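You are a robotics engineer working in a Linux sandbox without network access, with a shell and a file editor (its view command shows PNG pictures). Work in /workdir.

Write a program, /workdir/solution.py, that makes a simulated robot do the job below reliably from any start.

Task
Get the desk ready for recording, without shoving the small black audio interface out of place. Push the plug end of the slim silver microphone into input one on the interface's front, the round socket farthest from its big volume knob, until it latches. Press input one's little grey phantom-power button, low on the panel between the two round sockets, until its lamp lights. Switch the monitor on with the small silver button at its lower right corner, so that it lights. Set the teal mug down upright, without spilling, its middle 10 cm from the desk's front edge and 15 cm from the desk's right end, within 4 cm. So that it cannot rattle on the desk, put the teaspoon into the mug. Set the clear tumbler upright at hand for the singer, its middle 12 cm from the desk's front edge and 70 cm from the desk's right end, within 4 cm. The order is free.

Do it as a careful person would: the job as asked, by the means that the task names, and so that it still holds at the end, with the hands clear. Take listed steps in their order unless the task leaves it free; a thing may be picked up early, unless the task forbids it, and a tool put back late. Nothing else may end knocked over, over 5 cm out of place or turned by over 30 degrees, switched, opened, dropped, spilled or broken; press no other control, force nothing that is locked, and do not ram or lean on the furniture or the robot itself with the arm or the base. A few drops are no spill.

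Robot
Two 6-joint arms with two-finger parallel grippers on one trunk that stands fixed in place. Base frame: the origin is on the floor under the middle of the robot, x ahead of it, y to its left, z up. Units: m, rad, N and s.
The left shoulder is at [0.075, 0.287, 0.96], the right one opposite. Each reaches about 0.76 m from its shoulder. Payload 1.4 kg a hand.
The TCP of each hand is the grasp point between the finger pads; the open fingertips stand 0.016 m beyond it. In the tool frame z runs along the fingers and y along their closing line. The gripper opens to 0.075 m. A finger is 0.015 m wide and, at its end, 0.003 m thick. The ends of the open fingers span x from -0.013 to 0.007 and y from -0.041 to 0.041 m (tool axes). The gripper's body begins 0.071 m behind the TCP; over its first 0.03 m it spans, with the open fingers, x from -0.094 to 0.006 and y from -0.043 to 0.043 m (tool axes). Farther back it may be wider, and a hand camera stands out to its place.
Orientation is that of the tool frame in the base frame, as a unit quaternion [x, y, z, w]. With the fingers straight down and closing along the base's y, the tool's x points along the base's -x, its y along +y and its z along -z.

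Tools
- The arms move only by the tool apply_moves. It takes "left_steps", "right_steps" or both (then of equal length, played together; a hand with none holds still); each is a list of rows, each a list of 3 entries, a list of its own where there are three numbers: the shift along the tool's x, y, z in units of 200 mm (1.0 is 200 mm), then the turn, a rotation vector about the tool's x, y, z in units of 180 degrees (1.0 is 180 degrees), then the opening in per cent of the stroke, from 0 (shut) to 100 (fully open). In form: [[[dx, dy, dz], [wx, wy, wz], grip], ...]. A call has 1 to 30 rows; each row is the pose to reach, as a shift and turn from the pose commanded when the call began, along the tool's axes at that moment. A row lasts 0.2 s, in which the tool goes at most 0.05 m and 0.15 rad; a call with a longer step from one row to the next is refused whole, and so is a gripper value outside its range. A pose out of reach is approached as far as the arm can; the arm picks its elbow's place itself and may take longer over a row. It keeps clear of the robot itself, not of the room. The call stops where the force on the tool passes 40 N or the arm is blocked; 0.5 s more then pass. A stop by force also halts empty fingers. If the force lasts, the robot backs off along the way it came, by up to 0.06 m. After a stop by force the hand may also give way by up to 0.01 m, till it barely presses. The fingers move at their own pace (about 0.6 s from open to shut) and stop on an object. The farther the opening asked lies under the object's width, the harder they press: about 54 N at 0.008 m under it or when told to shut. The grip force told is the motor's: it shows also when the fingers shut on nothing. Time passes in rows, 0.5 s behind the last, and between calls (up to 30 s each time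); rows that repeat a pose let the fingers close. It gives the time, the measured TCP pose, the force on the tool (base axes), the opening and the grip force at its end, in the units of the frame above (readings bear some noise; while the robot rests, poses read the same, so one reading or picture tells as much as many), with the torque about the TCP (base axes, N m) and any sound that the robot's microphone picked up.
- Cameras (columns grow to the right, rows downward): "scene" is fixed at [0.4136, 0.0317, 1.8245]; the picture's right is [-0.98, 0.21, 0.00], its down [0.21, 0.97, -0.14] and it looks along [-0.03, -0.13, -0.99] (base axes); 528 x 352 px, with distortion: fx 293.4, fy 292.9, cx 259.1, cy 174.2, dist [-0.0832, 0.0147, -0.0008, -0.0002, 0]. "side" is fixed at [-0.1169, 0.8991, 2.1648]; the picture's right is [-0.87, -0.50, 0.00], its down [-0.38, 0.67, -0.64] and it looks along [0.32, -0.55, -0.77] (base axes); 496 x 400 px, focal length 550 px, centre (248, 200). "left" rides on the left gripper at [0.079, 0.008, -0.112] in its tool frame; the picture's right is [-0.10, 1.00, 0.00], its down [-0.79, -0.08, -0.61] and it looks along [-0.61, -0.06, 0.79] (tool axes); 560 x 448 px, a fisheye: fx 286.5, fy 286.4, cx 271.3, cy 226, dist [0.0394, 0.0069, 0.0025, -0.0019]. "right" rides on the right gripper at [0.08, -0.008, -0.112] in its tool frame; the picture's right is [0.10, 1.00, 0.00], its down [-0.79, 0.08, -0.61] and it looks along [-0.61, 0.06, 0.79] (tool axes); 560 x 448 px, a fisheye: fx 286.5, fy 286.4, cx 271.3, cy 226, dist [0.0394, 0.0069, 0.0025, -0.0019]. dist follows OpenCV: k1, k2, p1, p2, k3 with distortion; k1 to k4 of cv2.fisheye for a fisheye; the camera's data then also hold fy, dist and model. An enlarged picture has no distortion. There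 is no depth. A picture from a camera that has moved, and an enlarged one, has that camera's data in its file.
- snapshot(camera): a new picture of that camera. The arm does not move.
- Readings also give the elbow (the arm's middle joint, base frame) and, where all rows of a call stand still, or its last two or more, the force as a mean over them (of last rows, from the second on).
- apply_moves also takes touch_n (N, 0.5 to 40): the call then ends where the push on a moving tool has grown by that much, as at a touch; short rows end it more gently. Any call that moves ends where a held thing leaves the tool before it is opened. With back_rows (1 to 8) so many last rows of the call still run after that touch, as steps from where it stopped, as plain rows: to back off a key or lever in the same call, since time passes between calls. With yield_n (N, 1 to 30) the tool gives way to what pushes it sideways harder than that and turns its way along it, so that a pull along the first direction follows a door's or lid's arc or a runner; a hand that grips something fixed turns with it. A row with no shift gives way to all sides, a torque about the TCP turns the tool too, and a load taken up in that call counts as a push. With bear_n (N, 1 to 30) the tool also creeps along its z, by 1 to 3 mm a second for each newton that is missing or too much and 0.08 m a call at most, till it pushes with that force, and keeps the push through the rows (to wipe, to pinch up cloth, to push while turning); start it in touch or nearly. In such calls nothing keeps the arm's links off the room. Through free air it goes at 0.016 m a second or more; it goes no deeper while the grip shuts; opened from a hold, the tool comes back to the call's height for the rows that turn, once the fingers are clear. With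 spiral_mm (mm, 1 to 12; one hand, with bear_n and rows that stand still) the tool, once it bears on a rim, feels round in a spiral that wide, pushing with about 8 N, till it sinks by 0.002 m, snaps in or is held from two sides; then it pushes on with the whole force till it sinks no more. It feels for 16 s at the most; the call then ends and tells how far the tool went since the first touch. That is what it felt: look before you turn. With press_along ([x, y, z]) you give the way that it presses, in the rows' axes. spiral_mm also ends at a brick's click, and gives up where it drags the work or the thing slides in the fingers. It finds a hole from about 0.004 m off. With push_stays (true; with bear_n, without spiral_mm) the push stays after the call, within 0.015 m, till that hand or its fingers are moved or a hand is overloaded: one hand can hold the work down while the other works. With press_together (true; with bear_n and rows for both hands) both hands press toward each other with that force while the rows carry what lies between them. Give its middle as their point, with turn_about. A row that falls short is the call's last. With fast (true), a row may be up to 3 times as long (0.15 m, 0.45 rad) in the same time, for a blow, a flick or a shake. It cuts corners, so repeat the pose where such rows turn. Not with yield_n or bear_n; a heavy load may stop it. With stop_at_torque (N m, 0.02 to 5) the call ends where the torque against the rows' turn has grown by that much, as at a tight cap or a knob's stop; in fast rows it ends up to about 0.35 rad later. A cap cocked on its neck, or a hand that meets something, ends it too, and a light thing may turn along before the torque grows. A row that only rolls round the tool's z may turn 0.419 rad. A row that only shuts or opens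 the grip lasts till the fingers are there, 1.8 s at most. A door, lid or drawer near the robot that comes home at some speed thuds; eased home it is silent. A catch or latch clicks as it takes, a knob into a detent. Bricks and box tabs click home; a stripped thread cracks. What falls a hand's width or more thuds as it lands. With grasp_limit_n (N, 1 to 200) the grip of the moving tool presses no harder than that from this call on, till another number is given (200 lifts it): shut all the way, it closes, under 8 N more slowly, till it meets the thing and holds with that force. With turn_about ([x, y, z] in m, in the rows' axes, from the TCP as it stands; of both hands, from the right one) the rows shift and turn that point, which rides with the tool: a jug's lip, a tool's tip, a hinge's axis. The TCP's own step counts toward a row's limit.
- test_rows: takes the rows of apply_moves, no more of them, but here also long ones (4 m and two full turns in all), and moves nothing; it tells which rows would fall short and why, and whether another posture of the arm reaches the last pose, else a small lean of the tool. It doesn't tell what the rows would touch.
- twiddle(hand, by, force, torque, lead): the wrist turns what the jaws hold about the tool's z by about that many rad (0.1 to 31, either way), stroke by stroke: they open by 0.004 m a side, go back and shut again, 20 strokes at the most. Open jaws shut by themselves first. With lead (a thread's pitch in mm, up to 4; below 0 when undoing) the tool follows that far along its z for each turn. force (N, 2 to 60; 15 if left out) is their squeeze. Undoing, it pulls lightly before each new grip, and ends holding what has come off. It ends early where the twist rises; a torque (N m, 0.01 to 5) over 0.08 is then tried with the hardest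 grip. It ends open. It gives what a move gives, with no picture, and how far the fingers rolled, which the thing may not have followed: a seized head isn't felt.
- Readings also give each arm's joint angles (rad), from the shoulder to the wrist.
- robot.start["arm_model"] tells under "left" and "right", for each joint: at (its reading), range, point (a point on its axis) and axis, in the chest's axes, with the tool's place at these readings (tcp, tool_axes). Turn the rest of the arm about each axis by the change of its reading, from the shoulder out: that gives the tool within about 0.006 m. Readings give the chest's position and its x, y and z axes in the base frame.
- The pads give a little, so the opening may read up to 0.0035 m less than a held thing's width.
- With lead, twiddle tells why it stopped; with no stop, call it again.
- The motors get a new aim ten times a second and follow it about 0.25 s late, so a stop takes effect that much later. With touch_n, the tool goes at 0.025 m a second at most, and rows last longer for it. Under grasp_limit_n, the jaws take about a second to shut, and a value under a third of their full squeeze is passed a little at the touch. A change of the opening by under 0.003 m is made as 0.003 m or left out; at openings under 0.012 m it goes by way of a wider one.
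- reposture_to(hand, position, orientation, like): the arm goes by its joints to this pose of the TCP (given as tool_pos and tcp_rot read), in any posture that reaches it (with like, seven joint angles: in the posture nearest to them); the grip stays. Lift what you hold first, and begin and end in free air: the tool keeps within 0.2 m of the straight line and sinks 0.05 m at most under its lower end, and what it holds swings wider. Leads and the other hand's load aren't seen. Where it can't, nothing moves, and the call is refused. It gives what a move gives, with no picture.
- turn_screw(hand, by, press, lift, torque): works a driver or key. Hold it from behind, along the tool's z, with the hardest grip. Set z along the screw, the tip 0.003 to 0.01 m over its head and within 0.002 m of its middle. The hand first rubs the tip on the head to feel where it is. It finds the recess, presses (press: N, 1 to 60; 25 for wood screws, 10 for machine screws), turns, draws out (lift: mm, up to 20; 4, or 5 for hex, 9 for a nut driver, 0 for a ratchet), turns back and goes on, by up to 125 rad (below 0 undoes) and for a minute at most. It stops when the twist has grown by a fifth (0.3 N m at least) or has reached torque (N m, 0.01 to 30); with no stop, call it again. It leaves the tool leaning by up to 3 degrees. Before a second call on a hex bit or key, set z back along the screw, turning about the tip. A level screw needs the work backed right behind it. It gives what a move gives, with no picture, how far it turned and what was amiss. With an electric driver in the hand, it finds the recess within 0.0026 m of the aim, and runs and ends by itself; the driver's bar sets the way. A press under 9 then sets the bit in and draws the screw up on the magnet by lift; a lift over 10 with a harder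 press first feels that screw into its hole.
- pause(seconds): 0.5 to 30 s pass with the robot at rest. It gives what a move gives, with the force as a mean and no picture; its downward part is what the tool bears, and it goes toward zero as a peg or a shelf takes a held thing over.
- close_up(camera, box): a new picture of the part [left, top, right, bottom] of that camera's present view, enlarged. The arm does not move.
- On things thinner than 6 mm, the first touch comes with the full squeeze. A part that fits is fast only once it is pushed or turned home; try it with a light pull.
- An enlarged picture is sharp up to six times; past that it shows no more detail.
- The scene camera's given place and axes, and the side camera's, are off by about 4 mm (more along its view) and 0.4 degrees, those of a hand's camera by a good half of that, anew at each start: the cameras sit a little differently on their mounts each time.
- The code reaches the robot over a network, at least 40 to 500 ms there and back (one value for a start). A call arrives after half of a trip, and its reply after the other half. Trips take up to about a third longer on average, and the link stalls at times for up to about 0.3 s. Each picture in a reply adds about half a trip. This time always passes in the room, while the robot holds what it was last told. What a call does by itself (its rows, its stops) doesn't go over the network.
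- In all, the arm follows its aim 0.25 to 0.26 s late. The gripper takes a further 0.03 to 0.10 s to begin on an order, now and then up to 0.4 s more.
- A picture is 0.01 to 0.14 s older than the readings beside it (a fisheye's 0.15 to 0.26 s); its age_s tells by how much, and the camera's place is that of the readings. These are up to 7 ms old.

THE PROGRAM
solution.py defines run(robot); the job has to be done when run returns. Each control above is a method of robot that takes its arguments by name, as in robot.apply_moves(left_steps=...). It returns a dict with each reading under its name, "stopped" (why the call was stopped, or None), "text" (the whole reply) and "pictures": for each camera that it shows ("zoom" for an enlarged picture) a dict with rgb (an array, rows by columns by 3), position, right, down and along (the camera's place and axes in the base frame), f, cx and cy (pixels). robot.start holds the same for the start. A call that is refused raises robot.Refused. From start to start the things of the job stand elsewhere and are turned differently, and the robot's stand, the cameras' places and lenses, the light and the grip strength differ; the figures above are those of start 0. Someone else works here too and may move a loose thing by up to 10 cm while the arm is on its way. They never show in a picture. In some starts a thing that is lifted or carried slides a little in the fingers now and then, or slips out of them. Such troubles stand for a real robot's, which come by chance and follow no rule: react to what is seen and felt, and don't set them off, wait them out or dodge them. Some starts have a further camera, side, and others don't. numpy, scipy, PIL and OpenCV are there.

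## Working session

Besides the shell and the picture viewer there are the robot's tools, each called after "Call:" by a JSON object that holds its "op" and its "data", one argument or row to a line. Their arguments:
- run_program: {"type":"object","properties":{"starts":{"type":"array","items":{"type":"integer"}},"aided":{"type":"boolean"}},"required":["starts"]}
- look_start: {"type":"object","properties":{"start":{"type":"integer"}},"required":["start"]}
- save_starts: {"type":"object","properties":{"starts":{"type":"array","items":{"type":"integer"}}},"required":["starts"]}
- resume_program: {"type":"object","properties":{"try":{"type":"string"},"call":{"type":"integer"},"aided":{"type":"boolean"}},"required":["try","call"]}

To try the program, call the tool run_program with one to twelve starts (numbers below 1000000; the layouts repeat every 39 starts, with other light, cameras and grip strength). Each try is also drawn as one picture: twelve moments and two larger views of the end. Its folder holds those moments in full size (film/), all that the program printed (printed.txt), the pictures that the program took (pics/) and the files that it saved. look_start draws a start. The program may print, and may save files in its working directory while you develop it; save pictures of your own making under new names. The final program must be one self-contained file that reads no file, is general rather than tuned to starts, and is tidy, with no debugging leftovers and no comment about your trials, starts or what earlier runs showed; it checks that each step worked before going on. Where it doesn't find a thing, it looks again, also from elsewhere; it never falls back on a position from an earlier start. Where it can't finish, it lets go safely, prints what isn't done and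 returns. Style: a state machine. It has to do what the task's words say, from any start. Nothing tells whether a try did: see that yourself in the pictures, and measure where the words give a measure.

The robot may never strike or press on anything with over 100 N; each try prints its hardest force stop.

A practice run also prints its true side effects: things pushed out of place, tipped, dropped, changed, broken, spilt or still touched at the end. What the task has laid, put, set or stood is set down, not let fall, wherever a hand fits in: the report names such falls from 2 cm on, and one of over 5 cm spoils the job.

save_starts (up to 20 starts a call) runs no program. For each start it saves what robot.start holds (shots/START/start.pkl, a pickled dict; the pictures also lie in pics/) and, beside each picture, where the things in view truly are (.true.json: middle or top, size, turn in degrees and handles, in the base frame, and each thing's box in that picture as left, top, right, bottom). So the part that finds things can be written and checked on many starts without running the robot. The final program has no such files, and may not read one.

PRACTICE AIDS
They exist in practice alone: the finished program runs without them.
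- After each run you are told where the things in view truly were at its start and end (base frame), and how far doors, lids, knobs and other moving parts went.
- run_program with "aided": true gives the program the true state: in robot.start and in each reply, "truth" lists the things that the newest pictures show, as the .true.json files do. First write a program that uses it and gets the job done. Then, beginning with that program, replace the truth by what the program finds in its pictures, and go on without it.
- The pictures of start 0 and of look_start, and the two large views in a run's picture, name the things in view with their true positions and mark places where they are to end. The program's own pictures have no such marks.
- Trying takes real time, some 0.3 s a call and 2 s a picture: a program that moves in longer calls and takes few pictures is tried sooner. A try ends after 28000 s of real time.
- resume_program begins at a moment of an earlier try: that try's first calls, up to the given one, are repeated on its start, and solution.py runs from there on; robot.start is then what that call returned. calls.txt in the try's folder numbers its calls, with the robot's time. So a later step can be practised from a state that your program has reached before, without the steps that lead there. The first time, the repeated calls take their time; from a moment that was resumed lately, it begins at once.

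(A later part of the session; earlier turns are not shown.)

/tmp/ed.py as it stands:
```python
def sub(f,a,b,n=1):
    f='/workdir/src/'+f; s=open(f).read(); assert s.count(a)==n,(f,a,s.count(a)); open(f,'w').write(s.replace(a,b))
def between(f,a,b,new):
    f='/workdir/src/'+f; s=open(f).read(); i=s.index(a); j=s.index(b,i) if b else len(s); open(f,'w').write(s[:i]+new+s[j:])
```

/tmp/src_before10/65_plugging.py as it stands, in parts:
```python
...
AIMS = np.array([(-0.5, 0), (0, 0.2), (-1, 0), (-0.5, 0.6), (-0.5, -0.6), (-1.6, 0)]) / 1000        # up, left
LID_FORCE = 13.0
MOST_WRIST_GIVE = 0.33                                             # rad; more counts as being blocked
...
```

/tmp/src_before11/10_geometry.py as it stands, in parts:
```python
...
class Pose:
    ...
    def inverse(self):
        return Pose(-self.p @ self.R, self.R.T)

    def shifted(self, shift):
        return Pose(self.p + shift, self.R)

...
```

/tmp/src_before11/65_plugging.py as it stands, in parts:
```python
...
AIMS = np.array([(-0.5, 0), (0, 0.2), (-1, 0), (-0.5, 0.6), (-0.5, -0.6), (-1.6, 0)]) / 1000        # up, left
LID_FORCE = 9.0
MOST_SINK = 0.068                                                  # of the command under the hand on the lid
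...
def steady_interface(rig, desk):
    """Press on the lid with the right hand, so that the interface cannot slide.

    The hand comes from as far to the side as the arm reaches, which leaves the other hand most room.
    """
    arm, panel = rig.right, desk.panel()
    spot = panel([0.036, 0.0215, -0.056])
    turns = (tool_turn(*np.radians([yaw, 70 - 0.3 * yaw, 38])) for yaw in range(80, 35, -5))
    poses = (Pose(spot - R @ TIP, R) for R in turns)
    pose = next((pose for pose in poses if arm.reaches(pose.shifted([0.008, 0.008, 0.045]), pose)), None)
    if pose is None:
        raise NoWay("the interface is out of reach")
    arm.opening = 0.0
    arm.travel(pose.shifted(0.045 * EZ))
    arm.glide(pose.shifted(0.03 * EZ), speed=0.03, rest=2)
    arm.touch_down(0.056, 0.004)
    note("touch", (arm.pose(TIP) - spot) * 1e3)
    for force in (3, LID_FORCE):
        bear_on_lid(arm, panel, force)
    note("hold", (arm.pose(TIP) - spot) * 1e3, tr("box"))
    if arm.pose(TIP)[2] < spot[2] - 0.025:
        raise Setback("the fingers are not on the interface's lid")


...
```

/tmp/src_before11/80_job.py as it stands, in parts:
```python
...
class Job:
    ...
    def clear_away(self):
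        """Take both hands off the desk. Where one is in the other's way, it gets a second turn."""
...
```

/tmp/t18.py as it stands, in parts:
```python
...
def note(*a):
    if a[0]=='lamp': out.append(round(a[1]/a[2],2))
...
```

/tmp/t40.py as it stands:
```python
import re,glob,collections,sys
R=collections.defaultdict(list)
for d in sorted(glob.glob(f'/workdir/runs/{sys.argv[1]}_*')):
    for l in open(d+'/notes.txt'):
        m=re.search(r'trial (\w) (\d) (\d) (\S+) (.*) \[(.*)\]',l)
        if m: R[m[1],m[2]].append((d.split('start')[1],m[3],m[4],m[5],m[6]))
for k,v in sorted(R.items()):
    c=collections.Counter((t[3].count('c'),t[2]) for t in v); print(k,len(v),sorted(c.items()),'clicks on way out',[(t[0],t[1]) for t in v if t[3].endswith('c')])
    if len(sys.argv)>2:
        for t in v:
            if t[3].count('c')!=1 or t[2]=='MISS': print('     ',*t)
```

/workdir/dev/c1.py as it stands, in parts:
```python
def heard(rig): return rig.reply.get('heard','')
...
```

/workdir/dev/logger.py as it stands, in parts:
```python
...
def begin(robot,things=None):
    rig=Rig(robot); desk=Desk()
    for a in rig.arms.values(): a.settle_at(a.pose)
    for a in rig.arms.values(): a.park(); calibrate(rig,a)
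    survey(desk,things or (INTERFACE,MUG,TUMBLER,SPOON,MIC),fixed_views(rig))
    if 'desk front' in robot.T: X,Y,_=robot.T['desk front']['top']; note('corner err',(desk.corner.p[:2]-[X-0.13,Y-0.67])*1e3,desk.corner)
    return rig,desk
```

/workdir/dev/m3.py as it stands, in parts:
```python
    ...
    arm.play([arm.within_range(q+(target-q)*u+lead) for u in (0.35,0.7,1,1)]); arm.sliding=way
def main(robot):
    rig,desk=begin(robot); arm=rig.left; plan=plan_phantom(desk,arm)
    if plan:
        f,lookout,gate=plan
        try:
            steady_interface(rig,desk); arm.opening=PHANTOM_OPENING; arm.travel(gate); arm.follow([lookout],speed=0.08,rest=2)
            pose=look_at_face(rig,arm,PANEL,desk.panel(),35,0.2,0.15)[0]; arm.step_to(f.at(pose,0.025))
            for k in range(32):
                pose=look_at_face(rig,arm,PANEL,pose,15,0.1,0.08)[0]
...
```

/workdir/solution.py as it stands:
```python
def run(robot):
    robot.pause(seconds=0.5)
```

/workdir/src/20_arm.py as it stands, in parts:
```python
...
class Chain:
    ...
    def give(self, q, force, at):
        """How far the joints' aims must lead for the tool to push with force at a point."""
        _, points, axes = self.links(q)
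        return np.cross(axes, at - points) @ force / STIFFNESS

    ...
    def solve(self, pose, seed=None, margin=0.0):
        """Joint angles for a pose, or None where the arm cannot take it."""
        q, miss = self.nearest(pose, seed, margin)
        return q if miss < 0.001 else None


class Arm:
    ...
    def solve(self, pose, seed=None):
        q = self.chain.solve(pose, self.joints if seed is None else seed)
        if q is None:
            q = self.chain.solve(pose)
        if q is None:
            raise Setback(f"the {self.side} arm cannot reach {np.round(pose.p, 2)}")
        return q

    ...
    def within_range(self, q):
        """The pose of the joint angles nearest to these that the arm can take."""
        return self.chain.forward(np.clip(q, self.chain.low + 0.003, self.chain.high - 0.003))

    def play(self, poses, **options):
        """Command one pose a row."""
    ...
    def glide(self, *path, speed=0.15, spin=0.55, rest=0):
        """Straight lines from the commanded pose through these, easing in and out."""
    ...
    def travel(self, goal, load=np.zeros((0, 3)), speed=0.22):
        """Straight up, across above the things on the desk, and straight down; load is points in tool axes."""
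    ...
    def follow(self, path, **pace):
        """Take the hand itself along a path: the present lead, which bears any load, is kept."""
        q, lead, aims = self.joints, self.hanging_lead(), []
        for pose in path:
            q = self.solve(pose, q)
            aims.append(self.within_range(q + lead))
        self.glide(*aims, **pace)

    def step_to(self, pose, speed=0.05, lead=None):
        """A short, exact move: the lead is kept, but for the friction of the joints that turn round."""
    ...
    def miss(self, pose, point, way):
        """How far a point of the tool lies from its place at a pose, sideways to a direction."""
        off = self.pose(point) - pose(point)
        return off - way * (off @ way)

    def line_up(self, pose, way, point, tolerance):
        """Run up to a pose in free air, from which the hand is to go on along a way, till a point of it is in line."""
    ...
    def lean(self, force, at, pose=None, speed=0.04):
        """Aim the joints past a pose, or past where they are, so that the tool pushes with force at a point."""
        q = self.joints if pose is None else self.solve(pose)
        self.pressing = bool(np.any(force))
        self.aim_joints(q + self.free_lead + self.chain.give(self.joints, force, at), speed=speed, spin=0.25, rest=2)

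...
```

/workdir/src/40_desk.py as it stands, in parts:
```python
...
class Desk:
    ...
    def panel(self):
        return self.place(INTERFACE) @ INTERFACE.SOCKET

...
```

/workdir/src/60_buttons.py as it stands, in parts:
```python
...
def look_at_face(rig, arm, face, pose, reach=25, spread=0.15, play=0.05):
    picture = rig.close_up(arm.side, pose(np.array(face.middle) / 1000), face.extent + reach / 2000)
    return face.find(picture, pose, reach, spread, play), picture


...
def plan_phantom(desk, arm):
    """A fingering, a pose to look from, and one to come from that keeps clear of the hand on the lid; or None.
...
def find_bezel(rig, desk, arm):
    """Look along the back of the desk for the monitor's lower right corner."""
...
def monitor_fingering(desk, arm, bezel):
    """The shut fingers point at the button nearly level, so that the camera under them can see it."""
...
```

```bash
cd /workdir; python3 -c "import mujoco" 2>&1 | tail -1; cat dev/m3.py | head -40; python3 /tmp/t40.py 053; python3 - <<'E'
s=open('/workdir/runs/052_start55/solution.py').read()
print(s[s.index('def main('):][:1500])
E
grep -h "trial\|lit\|lamp" runs/052_start55/notes.txt | head -20 | cut -c1-140
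```

```text
def stroke(rig,arm,f,pose,s,ladder):
    inward=-pose.R[:,2]; tip=f.tip; marks=[]
    def mark():
        n=rig.heard.count('click'); rig.heard=''
        marks.append(f"{(pose.inverse()(arm.pose(tip))-f.face.button)[2]*1e3:.1f}"+'c'*n); return n
    def aim(gap,force):
        q=arm.solve(f.at(pose,gap)); return arm.within_range(q+arm.free_lead+arm.chain.give(q,force*inward,f.at(pose,0)(tip)))
    rig.heard=''; arm.pressing=True
    if s==0:
        for force in ladder:
            arm.lean(force*inward,arm.pose(tip),f.at(pose,-0.0012),speed=0.02)
            if mark():
                for more in (1,2): arm.lean((force+more)*inward,arm.pose(tip),f.at(pose,-0.0012),speed=0.02); mark()
                break
    elif s==1:
        gaps=list(np.arange(f.standoff-0.003,0.003,-0.003))+list(np.linspace(0.0025,-0.0012,7))
        arm.play([aim(g,0) for g in gaps]+[aim(-0.0012,x) for x in np.linspace(0.25,3,12)]+[aim(-0.0012,3)]*2); mark()
    else:
        arm.lean(0*inward,arm.pose(tip),f.at(pose,0.001),speed=0.02); mark(); arm.pressing=True
        n=(1,5)[s-2]; arm.play([aim(0.001-0.0022*u,3*u) for u in np.linspace(0,1,n+1)[1:]]+[aim(-0.0012,3)]*2); mark()
    at=(pose.inverse()(arm.pose(tip))-f.face.button)*1e3
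    return marks,at,mark
def back(arm,f,pose,brisk):
    goal=f.at(pose,f.standoff+0.015)
    if not brisk: arm.draw_back(goal); return
    arm.pressing=False; q=arm.joints; target=arm.solve(goal,q); way=np.where(np.abs(target-q)>0.002,np.sign(target-q),np.sign(arm.way_in))
    lead=arm.free_lead+(way-np.sign(arm.way_in))*FRICTION_LAG
    arm.play([arm.within_range(q+(target-q)*u+lead) for u in (0.35,0.7,1,1)]); arm.sliding=way
def main(robot):
    rig,desk=begin(robot); arm=rig.left; plan=plan_phantom(desk,arm)
    if plan:
        f,lookout,gate=plan
        try:
            steady_interface(rig,desk); arm.opening=PHANTOM_OPENING; arm.travel(gate); arm.follow([lookout],speed=0.08,rest=2)
            pose=look_at_face(rig,arm,PANEL,desk.panel(),35,0.2,0.15)[0]; arm.step_to(f.at(pose,0.025))
            for k in range(32):
                pose=look_at_face(rig,arm,PANEL,pose,15,0.1,0.08)[0]
                arm.line_up(f.at(pose,f.standoff),-pose.R[:,2],f.tip,0.0012)
                pose=look_at_face(rig,arm,PANEL,pose,10,0.07)[0]
                if np.linalg.norm(arm.miss(f.at(pose,f.standoff),f.tip,-pose.R[:,2]))>0.001: arm.line_up(f.at(pose,f.standoff),-pose.R[:,2],f.tip,0.001)
('M', '0') 40 [((1, 'MISS'), 5), ((1, 'ok'), 28), ((2, 'MISS'), 4), ((2, 'ok'), 2), ((3, 'MISS'), 1)] clicks on way out []
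('M', '1') 40 [((0, 'MISS'), 3), ((0, 'ok'), 1), ((1, 'MISS'), 8), ((1, 'ok'), 25), ((2, 'MISS'), 3)] clicks on way out [('1', '0'), ('6', '0')]
('M', '2') 40 [((0, 'MISS'), 5), ((0, 'ok'), 1), ((1, 'MISS'), 7), ((1, 'ok'), 12), ((2, 'MISS'), 7), ((2, 'ok'), 4), ((3, 'MISS'), 2), ((3, 'ok'), 1), ((4, 'MISS'), 1)] clicks on way out []
('M', '3') 40 [((0, 'MISS'), 1), ((0, 'ok'), 2), ((1, 'MISS'), 10), ((1, 'ok'), 25), ((2, 'MISS'), 1), ((2, 'ok'), 1)] clicks on way out [('26', '0'), ('6', '0'), ('6', '0')]
('P', '0') 41 [((1, '-'), 25), ((2, '-'), 12), ((3, '-'), 4)] clicks on way out []
('P', '1') 41 [((1, '-'), 32), ((2, '-'), 8), ((3, '-'), 1)] clicks on way out []
('P', '2') 41 [((1, '-'), 16), ((2, '-'), 23), ((3, '-'), 1), ((4, '-'), 1)] clicks on way out []
('P', '3') 40 [((1, '-'), 36), ((2, '-'), 4)] clicks on way out []
def main(robot):
    rig,desk=begin(robot,(INTERFACE,)); arm=rig.left; arm.opening=0.0
    bezel=find_bezel(rig,desk,arm); f=monitor_fingering(desk,arm,bezel)
    arm.follow([f.at(bezel,0.065)],speed=0.12,rest=2)
    bezel,picture=look_at_face(rig,arm,BEZEL,bezel,35,0.2); lit=BEZEL.lit(picture,bezel); inward=-bezel.R[:,2]
    arm.step_to(f.at(bezel,0.04)); bezel=look_at_face(rig,arm,BEZEL,bezel,12,0.07)[0]
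    arm.line_up(f.at(bezel,0.028),inward,f.tip,0.002); bezel=look_at_face(rig,arm,BEZEL,bezel,10,0.07)[0]
    for k in range(36):
        arm.line_up(f.at(bezel,0.028),inward,f.tip,0.0015); rig.heard=''; s=k%3
        if s==0:
            for force in (0,1,2): arm.lean(force*inward,arm.pose(f.tip),f.at(bezel,-0.0012),speed=0.02)
        else:
            q=arm.solve(f.at(bezel,-0.0012)); arm.pressing=True
            arm.aim_joints(q+arm.free_lead+arm.chain.give(q,3*inward,f.at(bezel,0)(f.tip)),speed=(0.02,0.05)[s-1],spin=0.5,rest=1)
        at=(bezel.inverse()(arm.pose(f.tip))-BEZEL.button)*1e3; T=robot.T.get('monitor power button',{})
        arm.draw_back(f.at(bezel,0.043))
        try: bezel,picture=look_at_face(rig,arm,BEZEL,bezel,12,0.07)
        except Setback: note('lost'); bezel,picture=look_at_face(rig,arm,BEZEL,bezel,30,0.2)
        now=BEZEL.lit(picture,bezel); note('trial',s,'ok' if now!=lit else 'MISS',rig.heard.count('click'),at); lit=now
    arm.glide(arm.aim.shifted(0.07*bezel.R[:,2]+0.03*EZ))

#23 t37 lamp 112 185
#39 t62 lamp 14 171
#39 t62 trial 0 ok 1 [ 0.103 -1.161 -0.805]
#46 t76 lamp 11 168
#46 t76 trial 1 MISS 0 [-2.3 10.3 -3.2]
#53 t88 lamp 10 183
#53 t88 trial 2 MISS 0 [-1.4 9.1 -3.9]
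#62 t104 lamp 108 170
#62 t104 trial 0 ok 0 [-0.6 -0.2 -2.1]
#73 t124 lamp 106 167
#73 t124 trial 1 MISS 0 [-1.9 9.6 -3.4]
#80 t137 lamp 107 174
#80 t137 trial 2 MISS 0 [-2.5 10.2 -3.2]
#89 t152 lamp 13 175
#89 t152 trial 0 ok 0 [-0.1 1. -1.5]
#96 t165 lamp 13 168
#96 t165 trial 1 MISS 0 [-2.  9.2 -3.4]
#103 t178 lamp 11 161
#103 t178 trial 2 MISS 0 [-1.7 10.7 -3.3]
#112 t193 lamp 118 184
```

```bash
cd /workdir
python3 - <<'E'
exec(open('/tmp/ed.py').read())
sub('65_plugging.py','LID_FORCE = 9.0','LID_FORCE = 13.0')
sub('65_plugging.py','panel([0.036, 0.0215, -0.056])','panel([0.05, 0.0215, -0.056])')
E
cat > dev/m5.py <<'E'
def stroke(rig,arm,f,pose,s):
    inward=-pose.R[:,2]; tip=f.tip; marks=[]
    def mark():
        n=rig.heard.count('click'); rig.heard=''
        marks.append(f"{(pose.inverse()(arm.pose(tip))-f.face.button)[2]*1e3:.1f}"+'c'*n); return n
    def aim(gap,force):
        q=arm.solve(f.at(pose,gap/1e3)); return arm.within_range(q+arm.free_lead+arm.chain.give(q,force*inward,f.at(pose,0)(tip)))
    rig.heard=''; arm.pressing=True
    if s<3:
        rows=[(g,0) for g in np.arange(f.standoff*1e3-2.5,3,-2.5)]+[(2,0),(1.2,0),(0.6,0),(0.1,0.1),(-0.3,0.2),(-0.5,0.3)]
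        rows+=[(-0.5-1.4*u,0.3+2.9*u) for u in np.linspace(0,1,s+2)[1:]]+[(-1.9,3.2)]*2
        arm.play([aim(*r) for r in rows]); mark()
    else:
        arm.lean(0*inward,arm.pose(tip),f.at(pose,0.001),speed=0.02); mark(); arm.pressing=True
        arm.play([aim(1-2.2*u,3*u) for u in np.linspace(0,1,6)[1:]]+[aim(-1.2,3)]*2); mark()
    at=(pose.inverse()(arm.pose(tip))-f.face.button)*1e3
    return marks,at,mark
def back(arm,f,pose,gap):
    goal=f.at(pose,gap)
    arm.pressing=False; q=arm.joints; target=arm.solve(goal,q); way=np.where(np.abs(target-q)>0.002,np.sign(target-q),np.sign(arm.way_in))
    lead=arm.free_lead+(way-np.sign(arm.way_in))*FRICTION_LAG
    arm.play([arm.within_range(q+(target-q)*u+lead) for u in (0.5,0.85,1,1)]); arm.sliding=way
def again(arm,f,pose,tol):
    keep=arm.free_lead; hl=arm.hanging_lead; n=[0]
    def first():
        n[0]+=1; return keep.copy() if n[0]==1 else hl()
    arm.hanging_lead=first
    try: arm.line_up(f.at(pose,f.standoff),-pose.R[:,2],f.tip,tol)
    finally: del arm.hanging_lead
def main(robot):
    rig,desk=begin(robot); arm=rig.left; plan=plan_phantom(desk,arm); k0=int(abs(robot.start['pictures']['scene']['position'][0])*1e4)%8
    if plan:
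        f,lookout,gate=plan
        try:
            steady_interface(rig,desk); arm.opening=PHANTOM_OPENING; arm.travel(gate); arm.follow([lookout],speed=0.08,rest=2)
            pose=look_at_face(rig,arm,PANEL,desk.panel(),35,0.2,0.15)[0]; arm.step_to(f.at(pose,0.025))
            pose=look_at_face(rig,arm,PANEL,pose,15,0.1,0.08)[0]
            arm.line_up(f.at(pose,f.standoff),-pose.R[:,2],f.tip,0.002)
            for k in range(k0,k0+32):
                corner=(k//4)%2; f.tip[0]=(0.0015,-0.004)[corner]
                again(arm,f,pose,0.0012)
                pose=look_at_face(rig,arm,PANEL,pose,15,0.1,0.08)[0]
                if np.linalg.norm(arm.miss(f.at(pose,f.standoff),f.tip,-pose.R[:,2]))>0.001: again(arm,f,pose,0.001)
                marks,at,mark=stroke(rig,arm,f,pose,k%4); back(arm,f,pose,0.028); mark()
                note('trial','PC'[corner],k%4,1,'-',' '.join(marks),at[:2]); note('z',robot.T['audio interface']['centre'][2])
        except Setback as e: note('SETBACK',e)
        try: arm.glide(gate,speed=0.08)
        except Setback: pass
        Job.clear_away(type('J',(),{'rig':rig})())
    arm.opening=0.0
    bezel=find_bezel(rig,desk,arm); f=monitor_fingering(desk,arm,bezel)
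    arm.follow([f.at(bezel,0.065)],speed=0.12,rest=2)
    bezel,picture=look_at_face(rig,arm,BEZEL,bezel,35,0.2); lit=BEZEL.lit(picture,bezel); inward=-bezel.R[:,2]
    arm.step_to(f.at(bezel,0.04)); bezel=look_at_face(rig,arm,BEZEL,bezel,12,0.07)[0]; f.standoff=0.02
    arm.line_up(f.at(bezel,0.02),inward,f.tip,0.002)
    for k in range(k0,k0+20):
        again(arm,f,bezel,0.0015)
        marks,at,mark=stroke(rig,arm,f,bezel,k%4); back(arm,f,bezel,0.035); mark()
        try: bezel,picture=look_at_face(rig,arm,BEZEL,bezel,12,0.07)
        except Setback: note('lost'); bezel,picture=look_at_face(rig,arm,BEZEL,bezel,30,0.2)
        now=BEZEL.lit(picture,bezel); note('trial M',k%4,1,'ok' if now!=lit else 'MISS',' '.join(marks),at[:2]); lit=now
    arm.glide(arm.aim.shifted(0.07*bezel.R[:,2]+0.03*EZ))
E
cat tools/mk.sh; tools/mk.sh dev/m5.py; python3 -m py_compile solution.py
```

```text
#!/bin/bash
# mk.sh dev/eN.py : builds an exploration solution.py
cd /workdir; cat src/[1-8]*.py dev/logger.py "$@" > solution.py; python3 -m py_compile solution.py
```

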